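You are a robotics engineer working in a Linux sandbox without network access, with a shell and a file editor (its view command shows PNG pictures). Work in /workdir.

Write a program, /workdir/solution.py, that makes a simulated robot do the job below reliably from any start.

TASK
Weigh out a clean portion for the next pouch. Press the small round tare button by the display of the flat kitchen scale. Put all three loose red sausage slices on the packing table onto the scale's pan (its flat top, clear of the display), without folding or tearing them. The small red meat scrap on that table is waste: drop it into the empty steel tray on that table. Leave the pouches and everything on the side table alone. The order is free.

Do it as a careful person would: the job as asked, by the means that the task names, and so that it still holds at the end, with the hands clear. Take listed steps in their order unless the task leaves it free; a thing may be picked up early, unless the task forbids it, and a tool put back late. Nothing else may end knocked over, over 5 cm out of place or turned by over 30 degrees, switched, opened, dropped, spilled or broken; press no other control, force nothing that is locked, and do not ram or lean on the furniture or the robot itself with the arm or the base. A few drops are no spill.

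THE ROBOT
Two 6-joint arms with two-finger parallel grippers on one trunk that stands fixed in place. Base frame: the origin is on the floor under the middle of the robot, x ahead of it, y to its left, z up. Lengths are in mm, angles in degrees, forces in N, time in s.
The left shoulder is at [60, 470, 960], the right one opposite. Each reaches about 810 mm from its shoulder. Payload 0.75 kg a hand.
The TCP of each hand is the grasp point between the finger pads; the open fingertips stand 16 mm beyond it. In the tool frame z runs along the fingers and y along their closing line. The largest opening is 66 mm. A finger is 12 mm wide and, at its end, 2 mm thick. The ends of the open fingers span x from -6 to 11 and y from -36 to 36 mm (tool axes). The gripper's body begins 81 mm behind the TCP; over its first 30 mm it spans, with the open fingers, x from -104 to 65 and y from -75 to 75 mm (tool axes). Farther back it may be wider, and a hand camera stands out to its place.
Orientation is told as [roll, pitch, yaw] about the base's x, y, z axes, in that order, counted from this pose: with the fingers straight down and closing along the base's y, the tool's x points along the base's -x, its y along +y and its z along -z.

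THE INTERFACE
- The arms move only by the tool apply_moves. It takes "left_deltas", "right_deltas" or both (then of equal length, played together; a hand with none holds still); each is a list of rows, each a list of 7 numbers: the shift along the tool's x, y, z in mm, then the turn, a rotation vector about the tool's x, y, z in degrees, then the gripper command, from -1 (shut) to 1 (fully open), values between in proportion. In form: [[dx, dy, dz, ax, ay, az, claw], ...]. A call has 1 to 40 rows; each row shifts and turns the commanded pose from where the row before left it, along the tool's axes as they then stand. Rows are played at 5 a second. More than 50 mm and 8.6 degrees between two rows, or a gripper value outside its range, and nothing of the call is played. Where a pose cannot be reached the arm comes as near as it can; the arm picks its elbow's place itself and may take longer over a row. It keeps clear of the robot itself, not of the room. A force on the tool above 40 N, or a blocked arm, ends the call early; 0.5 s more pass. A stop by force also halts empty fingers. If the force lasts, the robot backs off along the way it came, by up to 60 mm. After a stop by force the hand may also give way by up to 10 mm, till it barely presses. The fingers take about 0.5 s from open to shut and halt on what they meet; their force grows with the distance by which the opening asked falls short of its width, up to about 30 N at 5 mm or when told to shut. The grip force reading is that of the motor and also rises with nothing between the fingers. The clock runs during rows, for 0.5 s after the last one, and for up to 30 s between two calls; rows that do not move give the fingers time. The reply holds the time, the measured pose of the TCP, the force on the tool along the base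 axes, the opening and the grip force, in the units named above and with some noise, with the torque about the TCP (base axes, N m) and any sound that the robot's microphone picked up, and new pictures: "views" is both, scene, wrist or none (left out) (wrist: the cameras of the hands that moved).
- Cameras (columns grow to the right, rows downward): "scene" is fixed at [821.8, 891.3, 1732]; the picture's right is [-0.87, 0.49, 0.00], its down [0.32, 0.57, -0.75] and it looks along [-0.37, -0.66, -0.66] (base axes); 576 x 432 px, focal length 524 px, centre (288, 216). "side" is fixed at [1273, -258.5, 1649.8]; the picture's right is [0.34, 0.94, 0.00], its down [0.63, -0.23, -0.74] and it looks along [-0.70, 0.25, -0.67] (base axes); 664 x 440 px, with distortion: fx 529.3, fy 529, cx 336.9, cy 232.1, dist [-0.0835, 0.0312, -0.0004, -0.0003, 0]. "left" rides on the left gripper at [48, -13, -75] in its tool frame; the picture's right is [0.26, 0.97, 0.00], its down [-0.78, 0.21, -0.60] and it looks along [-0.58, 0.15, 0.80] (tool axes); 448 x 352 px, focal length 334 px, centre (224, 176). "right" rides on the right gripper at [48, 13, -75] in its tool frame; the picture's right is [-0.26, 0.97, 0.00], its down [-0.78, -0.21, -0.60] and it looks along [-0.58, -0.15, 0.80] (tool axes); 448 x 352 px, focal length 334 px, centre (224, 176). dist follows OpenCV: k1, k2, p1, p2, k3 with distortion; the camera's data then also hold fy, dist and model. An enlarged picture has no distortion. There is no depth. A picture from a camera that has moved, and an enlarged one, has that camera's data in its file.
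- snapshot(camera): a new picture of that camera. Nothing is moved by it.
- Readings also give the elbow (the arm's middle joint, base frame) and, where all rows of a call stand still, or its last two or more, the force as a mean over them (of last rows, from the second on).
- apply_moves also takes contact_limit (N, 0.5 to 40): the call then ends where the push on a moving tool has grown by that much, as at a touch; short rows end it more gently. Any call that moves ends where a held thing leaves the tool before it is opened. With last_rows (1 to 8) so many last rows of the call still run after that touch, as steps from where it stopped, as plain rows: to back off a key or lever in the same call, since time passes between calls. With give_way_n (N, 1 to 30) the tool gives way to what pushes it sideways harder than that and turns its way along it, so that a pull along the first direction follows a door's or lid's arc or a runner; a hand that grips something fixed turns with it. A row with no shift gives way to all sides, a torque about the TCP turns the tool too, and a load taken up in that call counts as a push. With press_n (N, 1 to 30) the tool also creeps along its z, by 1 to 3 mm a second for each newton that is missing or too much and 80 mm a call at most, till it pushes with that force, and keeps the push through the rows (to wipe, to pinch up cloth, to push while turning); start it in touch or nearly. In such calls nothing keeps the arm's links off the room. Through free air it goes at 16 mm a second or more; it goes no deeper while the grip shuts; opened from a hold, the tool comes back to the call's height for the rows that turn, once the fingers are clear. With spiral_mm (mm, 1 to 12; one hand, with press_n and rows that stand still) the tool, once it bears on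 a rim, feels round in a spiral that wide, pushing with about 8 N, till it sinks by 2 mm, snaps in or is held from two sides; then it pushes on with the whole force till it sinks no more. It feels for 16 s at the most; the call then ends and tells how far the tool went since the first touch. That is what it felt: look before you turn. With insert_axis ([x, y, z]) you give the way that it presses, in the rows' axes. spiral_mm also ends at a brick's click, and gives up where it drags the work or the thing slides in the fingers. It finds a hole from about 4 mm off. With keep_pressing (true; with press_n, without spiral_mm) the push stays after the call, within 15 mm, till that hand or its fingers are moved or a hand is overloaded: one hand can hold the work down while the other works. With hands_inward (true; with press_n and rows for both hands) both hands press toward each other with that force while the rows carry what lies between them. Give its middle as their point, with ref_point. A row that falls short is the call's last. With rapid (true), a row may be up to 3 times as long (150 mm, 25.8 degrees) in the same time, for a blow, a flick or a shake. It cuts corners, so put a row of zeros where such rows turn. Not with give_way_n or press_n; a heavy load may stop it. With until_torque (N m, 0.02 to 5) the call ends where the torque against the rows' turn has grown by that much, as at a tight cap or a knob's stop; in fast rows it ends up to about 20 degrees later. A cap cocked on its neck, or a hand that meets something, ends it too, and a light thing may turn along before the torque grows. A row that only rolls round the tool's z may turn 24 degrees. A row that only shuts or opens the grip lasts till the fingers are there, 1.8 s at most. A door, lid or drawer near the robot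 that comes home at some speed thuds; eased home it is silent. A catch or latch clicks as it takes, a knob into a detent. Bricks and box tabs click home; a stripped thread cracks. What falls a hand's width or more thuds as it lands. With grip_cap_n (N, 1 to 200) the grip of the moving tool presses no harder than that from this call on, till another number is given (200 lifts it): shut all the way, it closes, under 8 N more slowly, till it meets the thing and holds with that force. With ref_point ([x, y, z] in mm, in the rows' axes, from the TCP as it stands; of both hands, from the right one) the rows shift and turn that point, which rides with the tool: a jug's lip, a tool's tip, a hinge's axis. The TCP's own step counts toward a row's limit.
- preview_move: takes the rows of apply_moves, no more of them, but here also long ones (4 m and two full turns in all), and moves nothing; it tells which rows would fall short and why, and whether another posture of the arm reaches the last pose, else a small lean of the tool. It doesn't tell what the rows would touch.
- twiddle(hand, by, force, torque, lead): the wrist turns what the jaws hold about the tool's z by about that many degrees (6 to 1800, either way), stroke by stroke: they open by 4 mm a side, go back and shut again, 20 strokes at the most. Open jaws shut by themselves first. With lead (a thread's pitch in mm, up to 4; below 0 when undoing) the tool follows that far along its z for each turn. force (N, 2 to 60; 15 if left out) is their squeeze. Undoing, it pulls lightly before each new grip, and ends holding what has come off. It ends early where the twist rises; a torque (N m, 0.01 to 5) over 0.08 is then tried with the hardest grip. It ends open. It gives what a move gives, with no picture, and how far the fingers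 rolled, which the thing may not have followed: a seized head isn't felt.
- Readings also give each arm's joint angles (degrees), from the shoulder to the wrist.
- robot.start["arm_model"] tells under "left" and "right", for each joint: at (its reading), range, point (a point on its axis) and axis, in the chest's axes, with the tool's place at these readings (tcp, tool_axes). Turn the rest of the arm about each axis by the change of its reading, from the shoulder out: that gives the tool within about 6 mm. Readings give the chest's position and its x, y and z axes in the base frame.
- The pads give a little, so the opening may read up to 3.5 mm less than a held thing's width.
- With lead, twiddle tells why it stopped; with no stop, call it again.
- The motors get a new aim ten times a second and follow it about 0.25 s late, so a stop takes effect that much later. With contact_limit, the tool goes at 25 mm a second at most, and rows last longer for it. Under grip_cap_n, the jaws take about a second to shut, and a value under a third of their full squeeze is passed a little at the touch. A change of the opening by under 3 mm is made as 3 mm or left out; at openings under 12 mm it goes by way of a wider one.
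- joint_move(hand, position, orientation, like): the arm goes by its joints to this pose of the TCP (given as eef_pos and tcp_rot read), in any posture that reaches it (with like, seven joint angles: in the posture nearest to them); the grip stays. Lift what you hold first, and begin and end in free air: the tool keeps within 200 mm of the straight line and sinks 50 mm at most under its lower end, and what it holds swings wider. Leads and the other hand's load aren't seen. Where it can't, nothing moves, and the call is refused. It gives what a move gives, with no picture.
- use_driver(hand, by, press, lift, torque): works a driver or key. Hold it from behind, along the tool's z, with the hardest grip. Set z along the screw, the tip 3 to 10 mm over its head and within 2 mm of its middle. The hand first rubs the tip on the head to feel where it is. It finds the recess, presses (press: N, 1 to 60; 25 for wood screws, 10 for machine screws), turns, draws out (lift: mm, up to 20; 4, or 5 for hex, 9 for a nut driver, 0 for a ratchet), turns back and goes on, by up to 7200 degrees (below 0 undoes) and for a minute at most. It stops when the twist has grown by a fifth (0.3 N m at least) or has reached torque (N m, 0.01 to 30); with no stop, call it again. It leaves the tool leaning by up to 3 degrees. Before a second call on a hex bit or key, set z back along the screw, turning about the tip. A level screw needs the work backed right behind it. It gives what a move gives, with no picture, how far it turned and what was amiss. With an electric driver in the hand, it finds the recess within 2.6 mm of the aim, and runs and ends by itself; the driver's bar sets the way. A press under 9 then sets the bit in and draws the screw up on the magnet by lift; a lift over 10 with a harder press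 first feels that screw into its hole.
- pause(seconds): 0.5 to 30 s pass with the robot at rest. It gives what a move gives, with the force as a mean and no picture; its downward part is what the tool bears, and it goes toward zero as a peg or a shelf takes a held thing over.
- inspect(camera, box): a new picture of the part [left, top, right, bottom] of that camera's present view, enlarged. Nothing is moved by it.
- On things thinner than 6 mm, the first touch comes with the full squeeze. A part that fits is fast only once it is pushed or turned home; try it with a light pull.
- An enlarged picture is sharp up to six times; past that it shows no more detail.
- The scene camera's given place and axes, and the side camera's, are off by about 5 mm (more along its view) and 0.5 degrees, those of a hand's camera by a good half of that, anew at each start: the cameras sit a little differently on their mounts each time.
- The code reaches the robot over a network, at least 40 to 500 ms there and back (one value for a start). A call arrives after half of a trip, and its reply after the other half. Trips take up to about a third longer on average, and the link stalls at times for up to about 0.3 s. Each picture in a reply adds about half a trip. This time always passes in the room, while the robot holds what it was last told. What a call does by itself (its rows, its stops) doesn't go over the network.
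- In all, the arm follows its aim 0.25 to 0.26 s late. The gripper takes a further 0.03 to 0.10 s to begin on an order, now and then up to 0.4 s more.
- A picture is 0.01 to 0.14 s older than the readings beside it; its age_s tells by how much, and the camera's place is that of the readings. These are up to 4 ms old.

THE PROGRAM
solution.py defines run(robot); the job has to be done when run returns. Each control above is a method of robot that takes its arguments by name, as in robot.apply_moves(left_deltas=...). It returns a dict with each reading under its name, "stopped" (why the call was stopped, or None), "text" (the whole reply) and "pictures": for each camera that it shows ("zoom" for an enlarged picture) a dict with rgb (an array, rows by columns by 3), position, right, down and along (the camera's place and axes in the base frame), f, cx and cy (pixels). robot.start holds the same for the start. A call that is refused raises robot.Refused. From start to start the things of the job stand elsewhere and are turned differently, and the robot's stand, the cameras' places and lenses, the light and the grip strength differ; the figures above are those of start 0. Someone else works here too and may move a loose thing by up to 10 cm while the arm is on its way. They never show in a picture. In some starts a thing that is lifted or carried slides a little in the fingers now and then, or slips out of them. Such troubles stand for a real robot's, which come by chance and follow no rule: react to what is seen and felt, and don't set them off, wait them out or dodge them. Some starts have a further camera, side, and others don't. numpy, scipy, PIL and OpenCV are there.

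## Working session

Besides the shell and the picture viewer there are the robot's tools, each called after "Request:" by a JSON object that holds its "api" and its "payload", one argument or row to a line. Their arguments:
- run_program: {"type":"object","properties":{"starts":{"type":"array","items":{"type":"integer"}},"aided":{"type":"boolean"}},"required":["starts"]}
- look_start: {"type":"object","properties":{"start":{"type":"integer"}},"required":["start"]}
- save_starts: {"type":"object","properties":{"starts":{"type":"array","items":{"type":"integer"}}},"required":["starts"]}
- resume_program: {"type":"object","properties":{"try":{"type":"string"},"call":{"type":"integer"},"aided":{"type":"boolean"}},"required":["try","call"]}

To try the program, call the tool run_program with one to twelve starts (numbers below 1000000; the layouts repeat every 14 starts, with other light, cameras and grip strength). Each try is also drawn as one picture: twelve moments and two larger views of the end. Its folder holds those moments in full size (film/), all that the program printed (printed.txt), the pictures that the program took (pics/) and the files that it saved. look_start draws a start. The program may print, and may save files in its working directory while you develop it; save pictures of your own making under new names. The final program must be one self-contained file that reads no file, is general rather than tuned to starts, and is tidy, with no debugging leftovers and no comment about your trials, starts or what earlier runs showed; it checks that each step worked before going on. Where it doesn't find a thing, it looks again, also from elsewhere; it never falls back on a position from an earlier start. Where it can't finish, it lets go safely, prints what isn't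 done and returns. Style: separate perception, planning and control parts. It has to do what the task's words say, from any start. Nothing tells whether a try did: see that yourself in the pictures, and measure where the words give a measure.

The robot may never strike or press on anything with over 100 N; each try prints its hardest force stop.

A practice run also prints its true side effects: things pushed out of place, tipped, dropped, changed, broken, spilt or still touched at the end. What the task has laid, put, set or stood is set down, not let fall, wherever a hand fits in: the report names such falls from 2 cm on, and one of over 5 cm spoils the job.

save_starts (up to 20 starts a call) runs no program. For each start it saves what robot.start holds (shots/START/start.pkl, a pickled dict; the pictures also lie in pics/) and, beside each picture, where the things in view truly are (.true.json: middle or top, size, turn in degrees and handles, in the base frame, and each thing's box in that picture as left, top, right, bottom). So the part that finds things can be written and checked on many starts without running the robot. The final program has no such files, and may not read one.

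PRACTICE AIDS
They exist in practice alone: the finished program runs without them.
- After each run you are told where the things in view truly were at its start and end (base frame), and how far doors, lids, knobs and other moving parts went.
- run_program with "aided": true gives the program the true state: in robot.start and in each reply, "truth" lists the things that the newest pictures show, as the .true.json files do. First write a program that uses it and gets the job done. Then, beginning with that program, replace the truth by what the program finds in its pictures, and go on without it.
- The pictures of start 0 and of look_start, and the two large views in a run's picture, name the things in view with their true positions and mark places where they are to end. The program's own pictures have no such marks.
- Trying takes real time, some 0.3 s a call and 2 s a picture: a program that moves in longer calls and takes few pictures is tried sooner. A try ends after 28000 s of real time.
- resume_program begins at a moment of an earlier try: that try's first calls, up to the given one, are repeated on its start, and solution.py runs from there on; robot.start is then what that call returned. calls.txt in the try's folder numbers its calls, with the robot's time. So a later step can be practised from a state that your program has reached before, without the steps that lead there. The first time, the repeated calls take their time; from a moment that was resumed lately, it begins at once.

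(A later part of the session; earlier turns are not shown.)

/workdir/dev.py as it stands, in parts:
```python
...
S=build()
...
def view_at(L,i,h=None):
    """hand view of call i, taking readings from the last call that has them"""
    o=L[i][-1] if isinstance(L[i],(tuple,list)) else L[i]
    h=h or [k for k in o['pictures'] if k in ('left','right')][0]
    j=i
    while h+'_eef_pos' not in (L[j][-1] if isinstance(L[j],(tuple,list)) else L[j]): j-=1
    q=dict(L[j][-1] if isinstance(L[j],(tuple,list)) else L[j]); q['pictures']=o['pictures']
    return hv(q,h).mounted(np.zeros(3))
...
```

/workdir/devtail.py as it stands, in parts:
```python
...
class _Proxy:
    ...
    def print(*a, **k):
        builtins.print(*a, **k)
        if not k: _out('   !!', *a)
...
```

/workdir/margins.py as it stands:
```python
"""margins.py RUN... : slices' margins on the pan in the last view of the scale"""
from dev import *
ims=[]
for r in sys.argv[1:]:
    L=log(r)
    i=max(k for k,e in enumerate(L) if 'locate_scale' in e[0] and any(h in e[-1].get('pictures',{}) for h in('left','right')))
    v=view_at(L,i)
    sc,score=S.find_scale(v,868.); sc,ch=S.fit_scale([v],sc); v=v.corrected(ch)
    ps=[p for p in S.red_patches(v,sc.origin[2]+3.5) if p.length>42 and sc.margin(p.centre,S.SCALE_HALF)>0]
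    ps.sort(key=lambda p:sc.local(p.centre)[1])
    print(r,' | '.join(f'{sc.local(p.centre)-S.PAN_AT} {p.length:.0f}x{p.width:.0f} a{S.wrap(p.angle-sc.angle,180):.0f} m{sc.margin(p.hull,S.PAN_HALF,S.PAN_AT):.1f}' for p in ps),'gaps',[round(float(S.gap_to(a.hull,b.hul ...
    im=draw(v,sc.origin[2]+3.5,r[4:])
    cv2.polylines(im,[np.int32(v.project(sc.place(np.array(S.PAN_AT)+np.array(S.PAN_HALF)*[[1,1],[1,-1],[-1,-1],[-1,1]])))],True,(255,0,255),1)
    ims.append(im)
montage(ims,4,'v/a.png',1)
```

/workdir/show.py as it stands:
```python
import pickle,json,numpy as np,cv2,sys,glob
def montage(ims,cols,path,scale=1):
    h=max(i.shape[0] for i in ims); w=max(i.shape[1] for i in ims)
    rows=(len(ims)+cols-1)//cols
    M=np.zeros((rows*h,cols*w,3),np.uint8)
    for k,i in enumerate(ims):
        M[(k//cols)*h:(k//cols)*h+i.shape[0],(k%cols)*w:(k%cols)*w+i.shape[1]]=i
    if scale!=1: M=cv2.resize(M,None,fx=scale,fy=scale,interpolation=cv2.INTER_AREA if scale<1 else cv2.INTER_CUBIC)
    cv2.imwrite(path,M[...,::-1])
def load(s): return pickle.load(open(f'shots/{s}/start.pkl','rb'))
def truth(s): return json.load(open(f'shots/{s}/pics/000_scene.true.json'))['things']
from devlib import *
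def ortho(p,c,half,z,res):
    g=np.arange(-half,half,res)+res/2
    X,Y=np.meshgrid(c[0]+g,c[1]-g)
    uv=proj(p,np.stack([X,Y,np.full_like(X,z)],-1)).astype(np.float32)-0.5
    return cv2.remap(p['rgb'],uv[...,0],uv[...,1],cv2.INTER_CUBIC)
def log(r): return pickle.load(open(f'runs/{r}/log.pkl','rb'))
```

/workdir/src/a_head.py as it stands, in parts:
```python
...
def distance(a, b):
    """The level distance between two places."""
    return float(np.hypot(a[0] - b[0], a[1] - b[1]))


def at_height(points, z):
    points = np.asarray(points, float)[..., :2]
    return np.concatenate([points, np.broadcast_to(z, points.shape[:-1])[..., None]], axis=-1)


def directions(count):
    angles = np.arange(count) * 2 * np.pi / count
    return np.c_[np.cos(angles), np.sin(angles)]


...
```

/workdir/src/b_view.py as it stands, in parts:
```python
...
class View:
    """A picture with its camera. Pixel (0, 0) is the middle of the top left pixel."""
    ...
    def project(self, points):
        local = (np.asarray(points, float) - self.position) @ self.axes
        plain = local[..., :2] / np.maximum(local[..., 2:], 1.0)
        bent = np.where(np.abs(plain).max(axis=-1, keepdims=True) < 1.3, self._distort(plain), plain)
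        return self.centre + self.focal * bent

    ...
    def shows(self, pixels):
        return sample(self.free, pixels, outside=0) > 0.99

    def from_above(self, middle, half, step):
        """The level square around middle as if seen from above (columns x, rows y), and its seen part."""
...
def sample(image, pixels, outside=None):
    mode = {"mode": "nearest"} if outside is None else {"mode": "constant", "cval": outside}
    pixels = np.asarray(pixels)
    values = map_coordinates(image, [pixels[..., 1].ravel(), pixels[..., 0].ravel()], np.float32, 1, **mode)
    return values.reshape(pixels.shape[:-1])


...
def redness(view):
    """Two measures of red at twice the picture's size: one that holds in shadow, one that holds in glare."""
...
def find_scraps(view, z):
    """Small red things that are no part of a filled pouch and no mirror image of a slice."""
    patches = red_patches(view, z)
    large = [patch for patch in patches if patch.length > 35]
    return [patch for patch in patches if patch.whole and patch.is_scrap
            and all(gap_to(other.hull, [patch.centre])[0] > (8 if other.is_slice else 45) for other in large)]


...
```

View /workdir/v/b.png

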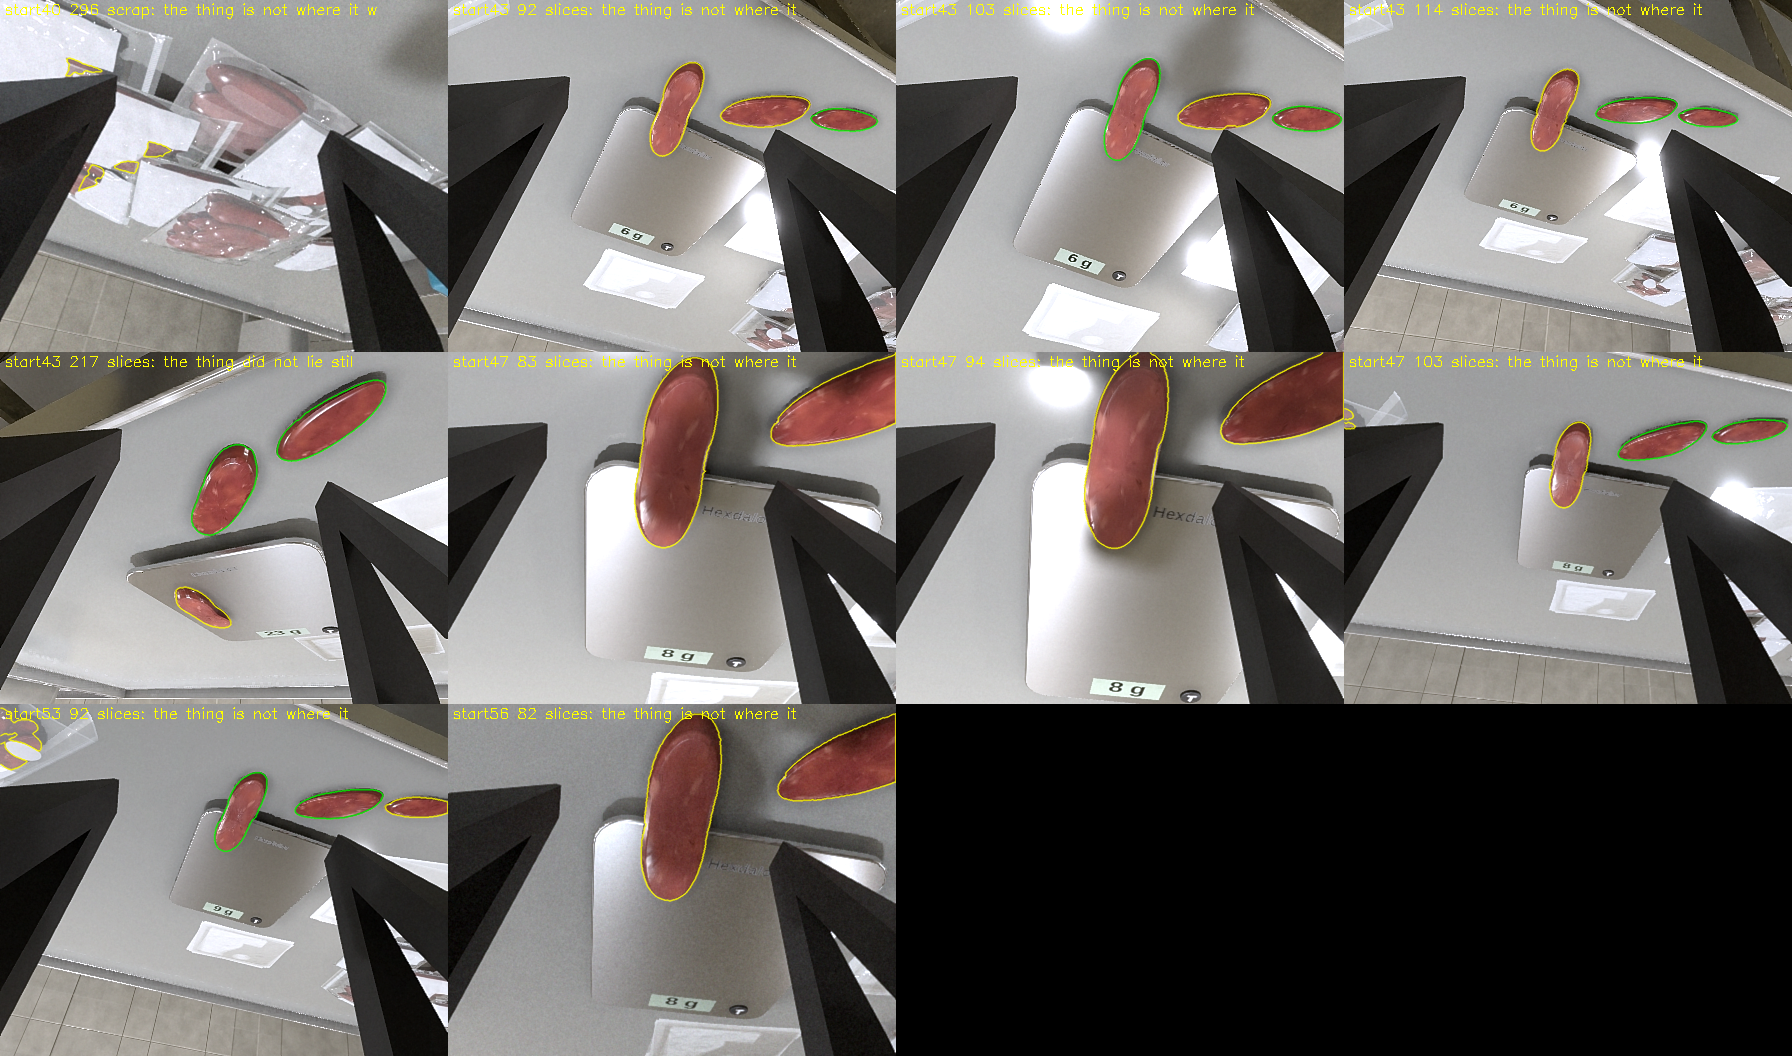

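View /workdir/v/a.png

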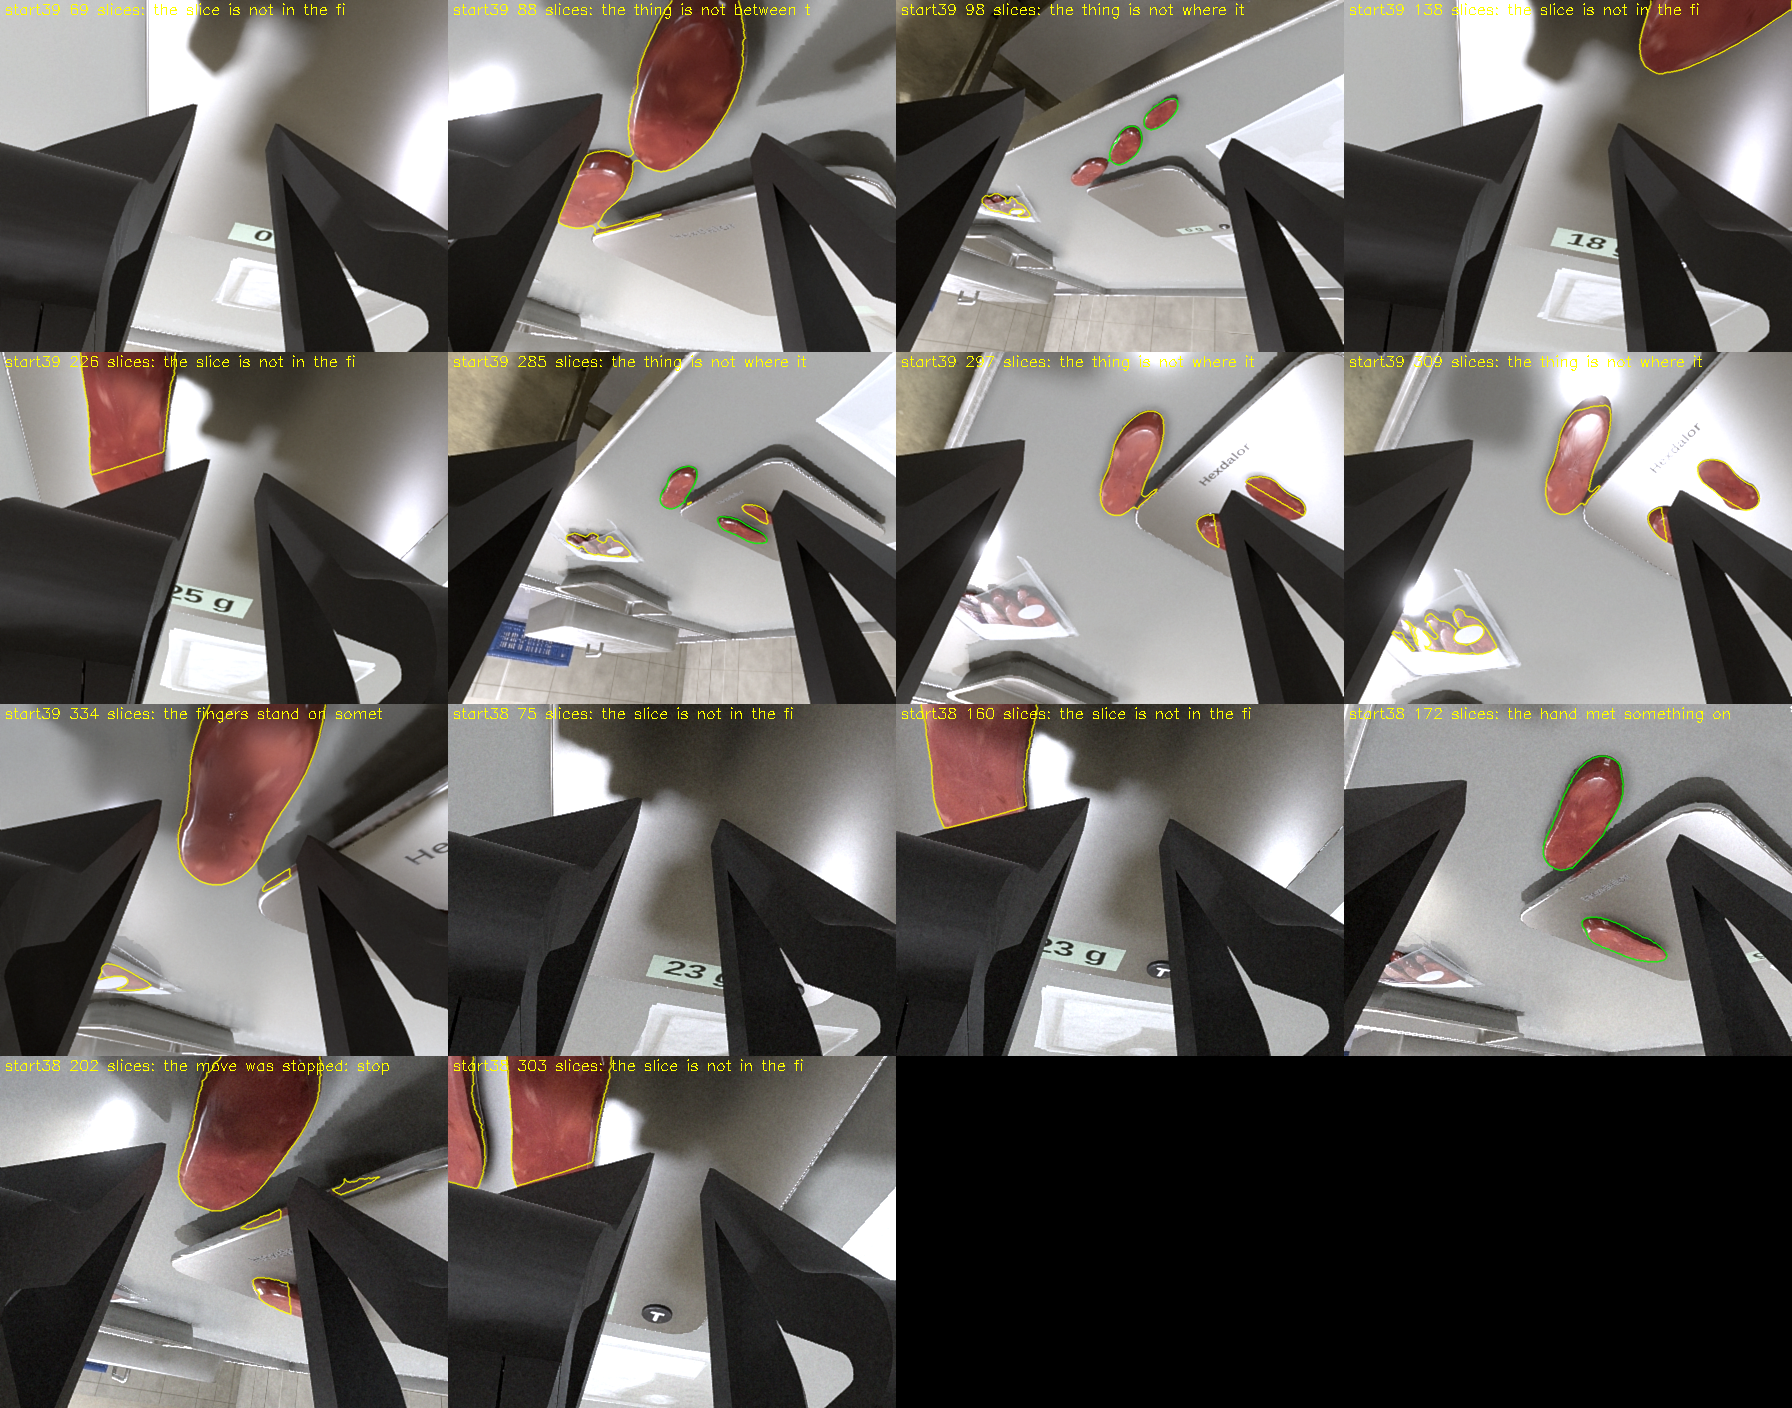

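```bash
cd /workdir && sed -i "s/if 'locate_scale' in e\[0\] and any(h in e\[-1\].get('pictures',{}) for h in('left','right')))/if 'left' in e[-1].get('pictures',{}))/" margins.py && python3 margins.py 019_start{40,41,43,44,46,47,53,56} ; cat > t.py <<'EOF'
from dev import *
import pickle,collections
SC={0:(492,-213),1:(322,-227),2:(324,-162),3:(468,-301),4:(374,-228),5:(348,-263),6:(338,-146),7:(409,-196),8:(334,-157),9:(378,-177),10:(379,-289),11:(367,-269),12:(343,-333),13:(358,-261)}
R=collections.defaultdict(list)
def feats(v,p):
    ring=p.centre+np.multiply.outer([18,26,34],S.directions(24)).reshape(-1,2)
    px=v.project(S.at_height(ring,p.z)); ok=v.shows(px)
    red=S.redness(v)[0]; r=S.sample(red,2*px[ok]+0.5)
    b=S.sample(v.rgb.mean(axis=2),px[ok])
    im,seen=v.from_above(np.array([565,70,p.z]),330,10)
    tb=np.median(im.mean(axis=2)[seen])
    return [p.colour,np.mean(r>0.035),np.mean(b>1.3*tb),np.median(b)/tb]
def do(v,n,kind,tag):
    for p in S.find_scraps(v,852.5):
        k='true' if S.distance(p.centre,SC[n%14])<40 else 'tray' if p.centre[1]<-150 else 'false'
        f=feats(v,p); R[kind,k].append(f)
        if k=='false': print(tag,p.centre.round(),np.round(f,2))
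np.set_printoptions(precision=2)
for r in sorted(glob.glob('runs/01[4-69]_*')):
    r=r[5:]; L=log(r); n=int(r.split('start')[1])
    for i,e in enumerate(L):
        for h in e[-1].get('pictures',{}):
            if h in('left','right'):
                if i and (h=='right' or r=='019_start40' and i>270):
                    v=view_at(L,i,h)
                    if v.tcp[2]>900: do(v,n,'hand',(r,i))
            else: do(S.View(e[-1]['pictures'][h]),n,'fixed',(r,i,h))
for s in range(34):
    if os.path.exists(f'shots/{s}/start.pkl'):
        st=pickle.load(open(f'shots/{s}/start.pkl','rb'))
        for h in('scene','side'): do(S.View(st['pictures'][h]),s,'fixed',(s,h))
for k,a in sorted(R.items()): print(k,len(a)); print(np.percentile(a,[0,5,50,95,100],axis=0).T)
EOF
python3 t.py | tail -60
```

```text
019_start40 [ -1.3 -41.6] 96x32 a0 m14.7 | [-24.3  10.6] 90x31 a12 m1.6 | [ 1.9 54.3] 59x23 a-2 m7.1 gaps [21.2, 13.7]
019_start41 [ -4.4 -41.1] 95x32 a-1 m15.5 | [-5.5 -5.5] 89x29 a-5 m19.8 | [ 5.6 27.7] 60x22 a-2 m34.7 gaps [4.5, 8.9]
019_start43 [ -2.9 -45.9] 98x32 a-1 m10.7 | [ 3.2 -1.4] 91x29 a4 m21.2 | [-0.5 38.8] 59x24 a-4 m22.3 gaps [13.5, 12.7]
019_start44 [ -3.5 -40.4] 96x32 a-1 m15.9 | [-23.1  13.9] 89x33 a10 m3.4 | [-1.5 54.1] 61x22 a-1 m8.2 gaps [22.2, 12.0]
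019_start46 [ -4.3 -43.9] 96x32 a-0 m12.9 | [-22.2  10.8] 88x33 a9 m4.4 | [ 0.9 56.4] 60x23 a0 m5.2 gaps [22.2, 16.5]
019_start47 [-10.2 -43. ] 95x32 a1 m11.5 | [-14.8  11.3] 59x22 a2 m25.0 | [-6.9 51.9] 90x32 a3 m4.8 gaps [28.1, 13.9]
019_start53 [ -4.6 -49.4] 93x32 a-4 m6.7 | [ 5.7 -5.6] 88x29 a2 m20.4 | [ 5.3 35.1] 58x23 a1 m27.0 gaps [13.2, 14.3]
019_start56 [-13.7 -42. ] 97x33 a-3 m7.6 | [-5.9  1.9] 91x30 a1 m19.1 | [-3.3 41.1] 60x23 a-0 m20.7 gaps [12.9, 12.7]
('016_start39', 401) [514. -33.] [0.1  0.   0.45 1.09]
('019_start40', 0, 'scene') [589. 682.] [0.1  0.38 0.25 1.06]
('019_start40', 286, 'scene') [590. 682.] [0.1  0.39 0.28 1.07]
('019_start40', 293) [690. 532.] [0.09 0.   0.04 1.26]
('019_start40', 328, 'scene') [589. 682.] [0.09 0.39 0.28 1.05]
('019_start56', 334) [386. -33.] [0.09 0.06 0.68 1.5 ]
('fixed', 'false') 3
[[0.09 0.1  0.1  0.1  0.1 ]
 [0.38 0.38 0.39 0.39 0.39]
 [0.25 0.25 0.28 0.28 0.28]
 [1.05 1.05 1.06 1.07 1.07]]
('fixed', 'tray') 18
[[0.09 0.09 0.11 0.15 0.15]
 [0.   0.   0.   0.   0.  ]
 [0.   0.   0.   0.25 0.54]
 [0.46 0.56 0.72 1.03 1.39]]
('fixed', 'true') 238
[[0.09 0.09 0.11 0.16 0.21]
 [0.   0.   0.   0.01 0.03]
 [0.   0.   0.   0.21 0.29]
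 [0.68 0.91 0.99 1.08 1.15]]
('hand', 'false') 3
[[0.09 0.09 0.09 0.1  0.1 ]
 [0.   0.   0.   0.05 0.06]
 [0.04 0.08 0.45 0.66 0.68]
 [1.09 1.1  1.26 1.48 1.5 ]]
('hand', 'tray') 28
[[0.17 0.18 0.24 0.26 0.26]
 [0.   0.   0.   0.   0.  ]
 [0.   0.   0.34 0.82 0.96]
 [0.73 0.88 1.18 1.48 1.57]]
('hand', 'true') 163
[[0.1  0.13 0.22 0.28 0.3 ]
 [0.   0.   0.   0.   0.  ]
 [0.   0.   0.03 0.11 0.24]
 [0.56 0.67 0.98 1.05 1.25]]
```

View /workdir/v/a.png

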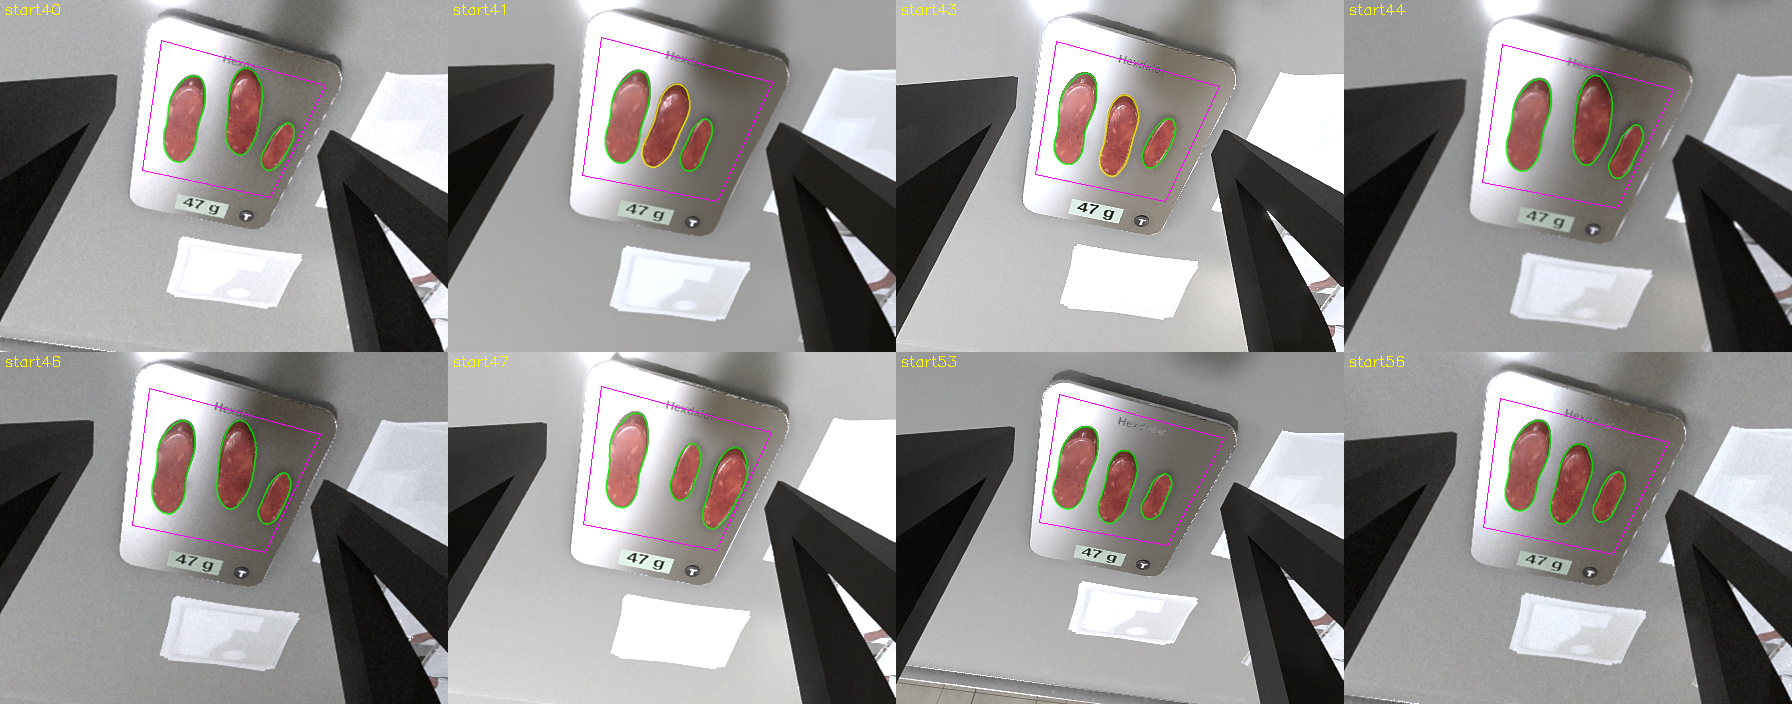

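```bash
cd /workdir && ls && cat mk.sh && wc -l src/*.py && cat src/a_head.py src/b_view.py
```

```text
a.txt
an6.py
b.txt
dev.py
devlib.py
devtail.py
exp1.py
exp2.py
exp3.py
exp4.py
exp5.py
exp6.py
exp7.py
exp8.py
fit1.pkl
fit1.py
kin.py
lg.py
margins.py
mk.sh
pics
runs
shape.pkl
shots
show.py
solution.py
src
src_v1
src_v2
start0
sub.py
t.py
t_all.py
t_fixed.py
t_red.py
trayviews.pkl
v
why.py
#!/bin/bash
cd /workdir; cat src/*.py > solution.py; [ "$1" = clean ] || cat devtail.py >> solution.py; python3 -c "import solution" && python3 -m pyflakes solution.py 2>/dev/null | head; wc -l solution.py
  159 src/a_head.py
  278 src/b_view.py
  167 src/c_fixtures.py
   43 src/d_track.py
  172 src/e_plan.py
  160 src/f_control.py
  420 src/g_job.py
 1399 total
"""Tare the kitchen scale, lay three sausage slices on its pan, drop the meat scrap into the tray.

Parts: geometry helpers, perception (pictures to places), planning (places to hand poses),
control (one soft arm) and the job that ties them together. Units are mm, degrees and N.
"""

import contextlib
import copy
import itertools
from dataclasses import dataclass

import cv2
import numpy as np
from scipy.ndimage import map_coordinates
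from scipy.optimize import least_squares
from scipy.spatial.transform import Rotation

# The robot.
SHOULDER = {"left": np.array([60.0, 470.0, 960.0]), "right": np.array([60.0, -470.0, 960.0])}
FULL_OPENING = 66.0
NO_GRIP_CAP = 200
TIP = np.array([4.0, 0.0, 16.0])  # middle of the fingertips, tool axes
TIP_HALF_WIDTH = 5.0
WRIST = np.array([0.0, 0.0, -200.0])
ARM_LINK = 303.0
WRIST_ROLL = 145.0  # how far the hand may turn from facing away from the shoulder
EASY_REACH = 540.0  # shoulder to wrist; farther out, joint friction reads as a large force
CAMERA = {"left": np.array([48.0, -13.0, -75.0]), "right": np.array([48.0, 13.0, -75.0])}
BODY = np.array([[x, y, -81.0] for x in (-104, 65) for y in (-75, 75)] + [[60, y, -63] for y in (-25, 25)])
# Cross-sections of a finger: z, x from, x to, inner y, outer y (y counted from half the opening).
FINGER = [(16, -1.5, 9, 0, 2.2), (-17, -16, 15, 4, 15), (-45, -23, 22, 5.5, 24), (-70, -20, 20, 5, 24)]

# The table and its things. Heights are first guesses, which the fingertips check by touch.
TABLE_Z = 850.0
RIM_HEIGHT = 28.0
WORK_X, WORK_Y = (230.0, 900.0), (-560.0, 700.0)  # the part of the room that is searched
SLICE_COUNT = 3
SLICE_THICKNESS = 7.0
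BARE_MEAT = 0.12  # least depth of red of meat that no film covers
PINCH = 0.72      # the fingers' opening on a slice as a part of its width: a hold of about a newton
TRAY_HALF, TRAY_CORNER, TRAY_LIP, TRAY_HEIGHT = (142.0, 91.0), 25.0, 10.0, 40.0
# The scale, in its own frame: u from its middle toward the display, v along the display.
SCALE_HALF, SCALE_CORNER, SCALE_HEIGHT = (109.3, 84.3), 20.0, 18.0
DISPLAY_AT, DISPLAY_HALF = (86.0, 0.0), (12.0, 30.0)
BUTTON_AT, BUTTON_RADIUS, BUTTON_HEIGHT = (86.0, 55.0), 9.0, 3.0
PAN_AT, PAN_HALF = (-18.0, 0.0), (70.0, 73.0)

# Heights of the fingertips above a thing for the pictures on the way down to it.
LOOK_HEIGHT, MIDDLE_HEIGHT, NEAR_HEIGHT, CHECK_HEIGHT = 165.0, 110.0, 58.0, 16.0
# Turns and leans of the hand from which to look at a thing that glare or a rim may hide.
VIEWPOINTS = [(0, 0), (50, 0), (0, -17.5), (-50, 0), (0, 15)]
PATIENCE = 4  # tries at one place before the rest of the table is searched

UP = np.array([0.0, 0.0, 1.0])


class Trouble(Exception):
    """A step did not go as planned; the job looks again and retries."""


class Unseen(Trouble):
    """A thing does not show clearly from here."""


class OutOfReach(Trouble):
    """The arm cannot take a pose."""


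# ------------------------------------------------------------------------------------------------
# Geometry
# ------------------------------------------------------------------------------------------------

def turn(vector):
    """The rotation matrix of a rotation vector in degrees."""
    return Rotation.from_rotvec(np.radians(vector)).as_matrix()


def turn_between(start, end):
    """The rotation vector, in the axes of start, that turns it into end."""
    return np.degrees(Rotation.from_matrix(start.T @ end).as_rotvec())


def flat_turn(angle):
    return turn(UP * angle)[:2, :2]


def heading(vector):
    return np.degrees(np.arctan2(vector[1], vector[0]))


def wrap(angle, period=360.0):
    return (angle + period / 2) % period - period / 2


def distance(a, b):
    """The level distance between two places."""
    return float(np.hypot(a[0] - b[0], a[1] - b[1]))


def at_height(points, z):
    points = np.asarray(points, float)[..., :2]
    return np.concatenate([points, np.broadcast_to(z, points.shape[:-1])[..., None]], axis=-1)


def directions(count):
    angles = np.arange(count) * 2 * np.pi / count
    return np.c_[np.cos(angles), np.sin(angles)]


def gap_to(polygon, points):
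    """Each point's level distance from the convex hull of polygon, negative inside."""
    hull = cv2.convexHull(np.float32(polygon)[:, :2].copy())[:, 0]
    sides = (np.roll(hull, -1, axis=0) - hull) @ flat_turn(90)
    normals = np.vstack([directions(24), sides / np.maximum(np.linalg.norm(sides, axis=1, keepdims=True), 1e-9)])
    return (np.asarray(points)[..., :2] @ normals.T - (hull @ normals.T).max(axis=0)).max(axis=-1)


def rounded_box(half, corner, spacing):
    """Points along a rectangle with rounded corners, and their outward normals."""
    points, normals = [], []
    inner = np.array(half) - corner
    for axis in (0, 1):
        for sign in (-1, 1):
            normal = sign * np.eye(2)[axis]
            for along in np.arange(spacing / 2 - inner[1 - axis], inner[1 - axis], spacing):
                points.append(normal * half + along * np.eye(2)[1 - axis])
                normals.append(normal)
    if corner:
        for normal in directions(16) @ flat_turn(11.25):
            points.append(np.sign(normal) * inner + corner * normal)
            normals.append(normal)
    return np.array(points), np.array(normals)


def finger_corners(side, opening):
    """The corners of one finger's cross-sections, in tool axes."""
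    return np.array([[x, side * (opening / 2 + y), z]
                     for z, back, front, inner, outer in FINGER
                     for x in (back, front) for y in (inner, outer)], float)


@dataclass
class Frame:
    """Where a thing with a level top stands: the middle of that top, and its turn."""
    origin: np.ndarray
    angle: float

    def place(self, local, above=0.0):
        flat = np.asarray(local, float) @ flat_turn(self.angle).T + self.origin[:2]
        return at_height(flat, self.origin[2] + above)

    def local(self, points):
        return (np.asarray(points, float)[..., :2] - self.origin[:2]) @ flat_turn(self.angle)

    def margin(self, points, half, middle=(0.0, 0.0)):
        """How far the outermost of the points lies inside a rectangle of this frame."""
        return float(np.min(np.array(half) - np.abs(self.local(points) - middle)))


# ------------------------------------------------------------------------------------------------
# Perception
# ------------------------------------------------------------------------------------------------

class View:
    """A picture with its camera. Pixel (0, 0) is the middle of the top left pixel."""

    def __init__(self, picture):
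        self.rgb = white_balanced(np.asarray(picture["rgb"], np.float32)[..., :3])
        self.position = np.array(picture["position"], float)
        self.axes = np.array([picture["right"], picture["down"], picture["along"]], float).T
        self.focal = np.array([picture["f"], picture.get("fy") or picture["f"]], float)
        self.centre = np.array([picture["cx"], picture["cy"]], float) - 0.5
        dist = picture.get("dist")
        self.dist = np.zeros(5) if dist is None else np.array(dist, float)
        self.free = np.ones(self.rgb.shape[:2], np.uint8)  # pixels that show the room

    def _distort(self, plain):
        k1, k2, p1, p2, k3 = self.dist
        x, y = plain[..., 0], plain[..., 1]
        r2 = x * x + y * y
        gain = 1 + r2 * (k1 + r2 * (k2 + r2 * k3))
        return np.stack([x * gain + 2 * p1 * x * y + p2 * (r2 + 2 * x * x),
                         y * gain + 2 * p2 * x * y + p1 * (r2 + 2 * y * y)], axis=-1)

    def project(self, points):
        local = (np.asarray(points, float) - self.position) @ self.axes
        plain = local[..., :2] / np.maximum(local[..., 2:], 1.0)
        bent = np.where(np.abs(plain).max(axis=-1, keepdims=True) < 1.3, self._distort(plain), plain)
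        return self.centre + self.focal * bent

    def rays(self, pixels):
        bent = (np.asarray(pixels, float) - self.centre) / self.focal
        plain = bent
        for _ in range(8 if self.dist.any() else 0):
            plain = plain + bent - self._distort(plain)
        return at_height(plain, 1.0) @ self.axes.T

    def on_plane(self, pixels, z):
        """Where the pixels' rays meet a level plane (x and y)."""
        rays = self.rays(pixels)
        reach = (z - self.position[2]) / np.minimum(rays[..., 2:], -0.02)
        return self.position[:2] + rays[..., :2] * reach

    def pixel_size(self, point):
        return np.linalg.norm(point - self.position) / self.focal[0]

    def shows(self, pixels):
        return sample(self.free, pixels, outside=0) > 0.99

    def from_above(self, middle, half, step):
        """The level square around middle as if seen from above (columns x, rows y), and its seen part."""
        offsets = np.arange(-half, half + step / 2, step)
        grid = np.dstack(np.meshgrid(middle[0] + offsets, middle[1] + offsets))
        pixels = self.project(at_height(grid, middle[2])).astype(np.float32)
        smooth = cv2.GaussianBlur(self.rgb, (0, 0), max(0.3, 0.4 * step / self.pixel_size(middle)))
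        image = cv2.remap(smooth, pixels, None, cv2.INTER_LINEAR, borderMode=cv2.BORDER_REPLICATE)
        return image, cv2.remap(self.free, pixels, None, cv2.INTER_NEAREST) > 0


class HandView(View):
    """A picture from a hand's camera, with the tool's pose as it was read."""

    def __init__(self, picture, tcp, tool, opening):
        super().__init__(picture)
        self.tcp, self.tool, self.opening = tcp, tool, opening

    def mounted(self, shift):
        """This view with the camera shifted on its mount and the fingers masked."""
        view = copy.copy(self)
        view.position = self.position + self.tool @ shift
        fingers = np.zeros_like(self.free)
        for side in (-1, 1):
            corners = view.project_tool(finger_corners(side, self.opening)).reshape(-1, 4, 2)
            for lower, upper in zip(corners[:-1], corners[1:]):
                pixels = np.clip(np.vstack([lower, upper]), -5000, 5000).astype(np.int32)
                cv2.fillConvexPoly(fingers, cv2.convexHull(pixels), 1)
        view.free = 1 - cv2.dilate(fingers, np.ones((7, 7), np.uint8))
        return view

    def corrected(self, error):
        """This view with the tool turned about its TCP by the error of its reading."""
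        view, rotation = copy.copy(self), turn(error)
        view.position = self.tcp + rotation @ (self.position - self.tcp)
        view.axes, view.tool = rotation @ self.axes, rotation @ self.tool
        return view

    def project_tool(self, points):
        return self.project(self.tcp + points @ self.tool.T)


def sample(image, pixels, outside=None):
    mode = {"mode": "nearest"} if outside is None else {"mode": "constant", "cval": outside}
    pixels = np.asarray(pixels)
    values = map_coordinates(image, [pixels[..., 1].ravel(), pixels[..., 0].ravel()], np.float32, 1, **mode)
    return values.reshape(pixels.shape[:-1])


def log_brightness(rgb, blur=0.7):
    return np.log(cv2.GaussianBlur(rgb.mean(axis=2), (0, 0), blur) + 10)


def white_balanced(rgb):
    """The picture without its colour cast; the steel table counts as grey."""
    pixels = cv2.blur(rgb, (5, 5))[::4, ::4].reshape(-1, 3)
    level = pixels.mean(axis=1, keepdims=True)
    grey = (level[:, 0] > 60) & (level[:, 0] < 230) & (np.ptp(pixels, axis=1) < 0.25 * level[:, 0])
    return rgb / np.median(pixels[grey] / level[grey], axis=0) if grey.sum() > 200 else rgb


def find_mount_shift(view):
    """How far the camera sits from its given place, told by the dark fingertips; None if unclear."""
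    points, normals = [], []
    for side in (-1, 1):
        corners = finger_corners(side, view.opening)[:8]
        pixels = view.project_tool(corners)
        ring = cv2.convexHull(pixels.astype(np.float32), returnPoints=False)[:, 0]
        for a, b in zip(ring, np.roll(ring, -1)):
            edge = pixels[b] - pixels[a]
            for part in np.arange(2.0, np.linalg.norm(edge), 4.0) / np.linalg.norm(edge):
                point = corners[a] + part * (corners[b] - corners[a])
                if point[2] > 0:
                    points.append(point)
                    normals.append(np.array([edge[1], -edge[0]]) / np.linalg.norm(edge))
    points, normals = np.array(points), np.array(normals)
    brightness = log_brightness(view.rgb)

    def contrast(shifts, gap):
        pixels = view.project_tool(points - shifts[..., None, :])
        return sample(brightness, pixels + gap * normals) - sample(brightness, pixels - gap * normals)

    # The camera's place is least certain along its view.
    steps = np.stack(np.meshgrid(*[np.arange(-9, 10)] * 3), axis=-1).reshape(-1, 3) * [1, 1, 2]
    steps = steps @ view.axes.T @ view.tool
    best = np.zeros(3)
    for size, gap in ((1.0, 3.0), (0.15, 1.2)):
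        shifts = best + size * steps
        best = shifts[np.clip(contrast(shifts, gap), -0.6, 0.6).mean(axis=1).argmax()]
    return best if np.mean(contrast(best, 2.5) > 0.2) > 0.75 else None


class Patch:
    """A red thing as one view shows it, outlined on a level plane."""

    def __init__(self, view, pixels, colour, z):
        self.view, self.pixels, self.z = view, pixels, z
        self.colour = colour  # how deep its red is; behind a pouch's film meat looks pale
        # Outline points that are the thing's own edge, not that of a finger or of the picture.
        self.own = view.shows(pixels[:, None] + 1.5 * directions(8)).all(axis=1)
        self.whole = bool(self.own.all())
        self.outline = view.on_plane(pixels, z)
        middle = self.outline.mean(axis=0)
        contour = (self.outline - middle).astype(np.float32)
        hull = cv2.convexHull(contour)[:, 0]
        moments = cv2.moments(hull)
        area = max(moments["m00"], 1e-6)
        self.area = cv2.contourArea(contour)
        self.hull = hull + middle
        self.centre = middle + np.array([moments["m10"], moments["m01"]]) / area
        self.angle = heading([moments["mu20"] - moments["mu02"], 2 * moments["mu11"]]) / 2
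        local = (self.hull - self.centre) @ flat_turn(self.angle)
        self.length, self.width = np.maximum(np.ptp(local, axis=0), 0.1)
        self.solidity = self.area / area
        reach = (local / [self.length / 2, self.width / 2] @ directions(24).T).max(axis=0)
        self.raggedness = float(np.sqrt(np.mean((reach - 1) ** 2)))  # 0 for an ellipse

    def again(self, error=None, z=None):
        """The same outline with a better guess of the tool's tilt or of the plane's height."""
        view = self.view if error is None else self.view.corrected(error)
        return Patch(view, self.pixels, self.colour, self.z if z is None else z)

    @property
    def is_slice(self):
        oval = self.raggedness < 0.08 and self.solidity > 0.91
        return oval and self.colour > BARE_MEAT and 48 < self.length < 120 and 18 < self.width < 52

    @property
    def may_be_joined(self):
        return self.area > 800 and self.colour > BARE_MEAT and not (self.is_slice and self.solidity > 0.96)

    @property
    def is_scrap(self):
        return 9 < self.length < 28 and 4 < self.width < 17


def redness(view):
    """Two measures of red at twice the picture's size: one that holds in shadow, one that holds in glare."""
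    rgb = cv2.GaussianBlur(view.rgb, (0, 0), 0.7)
    red, green, blue = cv2.split(rgb)
    telling = view.free * (green < 200)  # the colour of nearly white pixels is only the camera's cast
    in_shadow = (red - green - 0.7 * np.maximum(green - blue, 0)) / (red + green + 20)
    red, green, blue = cv2.split((rgb / 255) ** 2.2)
    in_glare = (red - 1.03 * green - 0.7 * np.maximum(green - blue, 0)) * (in_shadow > 0.02)
    return [cv2.resize(measure * telling, None, fx=2, fy=2) for measure in (in_shadow, in_glare)]


def disc(radius):
    return cv2.getStructuringElement(cv2.MORPH_ELLIPSE, (2 * int(radius) + 1,) * 2)


def outlines_of(mask):
    """The outlines in a mask of twice the picture's size, in the picture's pixels."""
    contours = cv2.findContours(mask, cv2.RETR_EXTERNAL, cv2.CHAIN_APPROX_NONE)[0]
    return [contour[:, 0] / 2 - 0.25 for contour in contours if len(contour) >= 12]


def red_outlines(view, z):
    """Pixel outline and depth of colour of each red region, with the gaps of highlights closed."""
    in_shadow, in_glare = redness(view)
    pixel = (view.position[2] - z) / view.focal[0] / 2
    bridge = disc(np.clip(1.5 / pixel, 1, 8))
    reddish = np.uint8((in_shadow > 0.05) | (in_glare > 0.02))
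    labels = cv2.connectedComponents(cv2.morphologyEx(reddish, cv2.MORPH_CLOSE, bridge))[1]
    for label in np.unique(labels[in_shadow > 0.085]):
        region = labels == label
        core = region & (in_shadow > 0.05)
        shadow_level, glare_level = np.percentile(in_shadow[core], 75), np.percentile(in_glare[core], 75)
        if shadow_level > 0.085:
            red = (in_shadow > 0.45 * shadow_level) | (in_glare > max(0.45 * glare_level, 0.015))
            for pixels in outlines_of(cv2.morphologyEx(np.uint8(region & red), cv2.MORPH_CLOSE, bridge)):
                yield pixels, shadow_level


def cut_at_necks(patch):
    """The large parts of a red region, without the thin strips that join them or that mirror them in steel."""
    mask = np.zeros(np.multiply(patch.view.free.shape, 2), np.uint8)
    cv2.fillPoly(mask, [np.int32(np.round(2 * patch.pixels + 0.5))], 1)
    pixel = patch.view.pixel_size(at_height(patch.centre, patch.z)) / 2
    count, cores = cv2.connectedComponents(cv2.erode(mask, disc(4.5 / pixel)))
    parts = []
    for core in range(1, count):
        part = mask * (cv2.distanceTransform(np.uint8(cores != core), cv2.DIST_L2, 5) < 6.5 / pixel)
        parts += [Patch(patch.view, pixels, patch.colour, patch.z) for pixels in outlines_of(part)]
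    return [part for part in parts if part.length > 35]


def touching_slices(patch):
    """The slices that make up a red region, found by cutting its outline at the notches."""
    outline = (patch.outline - patch.centre).astype(np.float32)
    hull = cv2.convexHull(outline)
    depth = np.array([cv2.pointPolygonTest(hull, point, True) for point in outline.tolist()])
    first = depth.argmin()
    depth, pixels = np.roll(depth, -first), np.roll(patch.pixels, -first, axis=0)
    bays = np.split(np.arange(len(depth)), np.flatnonzero(depth < 0.5))
    notches = [bay[depth[bay].argmax()] for bay in bays if len(bay) and depth[bay].max() > 3.5]
    if len(notches) < 2:
        return []
    arcs = np.split(np.roll(pixels, -notches[0], axis=0), np.array(notches[1:]) - notches[0])
    parts = [Patch(patch.view, arc, patch.colour, patch.z) for arc in arcs if len(arc) >= 12]
    return [part for part in parts if part.is_slice]


def red_patches(view, z):
    """All red things of a view that lie in the work area."""
    patches = [Patch(view, pixels, colour, z) for pixels, colour in red_outlines(view, z)]
    patches = [patch for patch in patches if in_work_area(patch.centre)]
    for split in (cut_at_necks, touching_slices):
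        patches = [part for patch in patches for part in (split(patch) if patch.may_be_joined else []) or [patch]]
    return patches


def find_slices(view, z):
    """The loose slices. Those in pouches show as pale, ragged regions between the labels."""
    return [patch for patch in red_patches(view, z) if patch.whole and patch.is_slice]


def find_scraps(view, z):
    """Small red things that are no part of a filled pouch and no mirror image of a slice."""
    patches = red_patches(view, z)
    large = [patch for patch in patches if patch.length > 35]
    return [patch for patch in patches if patch.whole and patch.is_scrap
            and all(gap_to(other.hull, [patch.centre])[0] > (8 if other.is_slice else 45) for other in large)]


def in_work_area(point):
    return WORK_X[0] < point[0] < WORK_X[1] and WORK_Y[0] < point[1] < WORK_Y[1]
```

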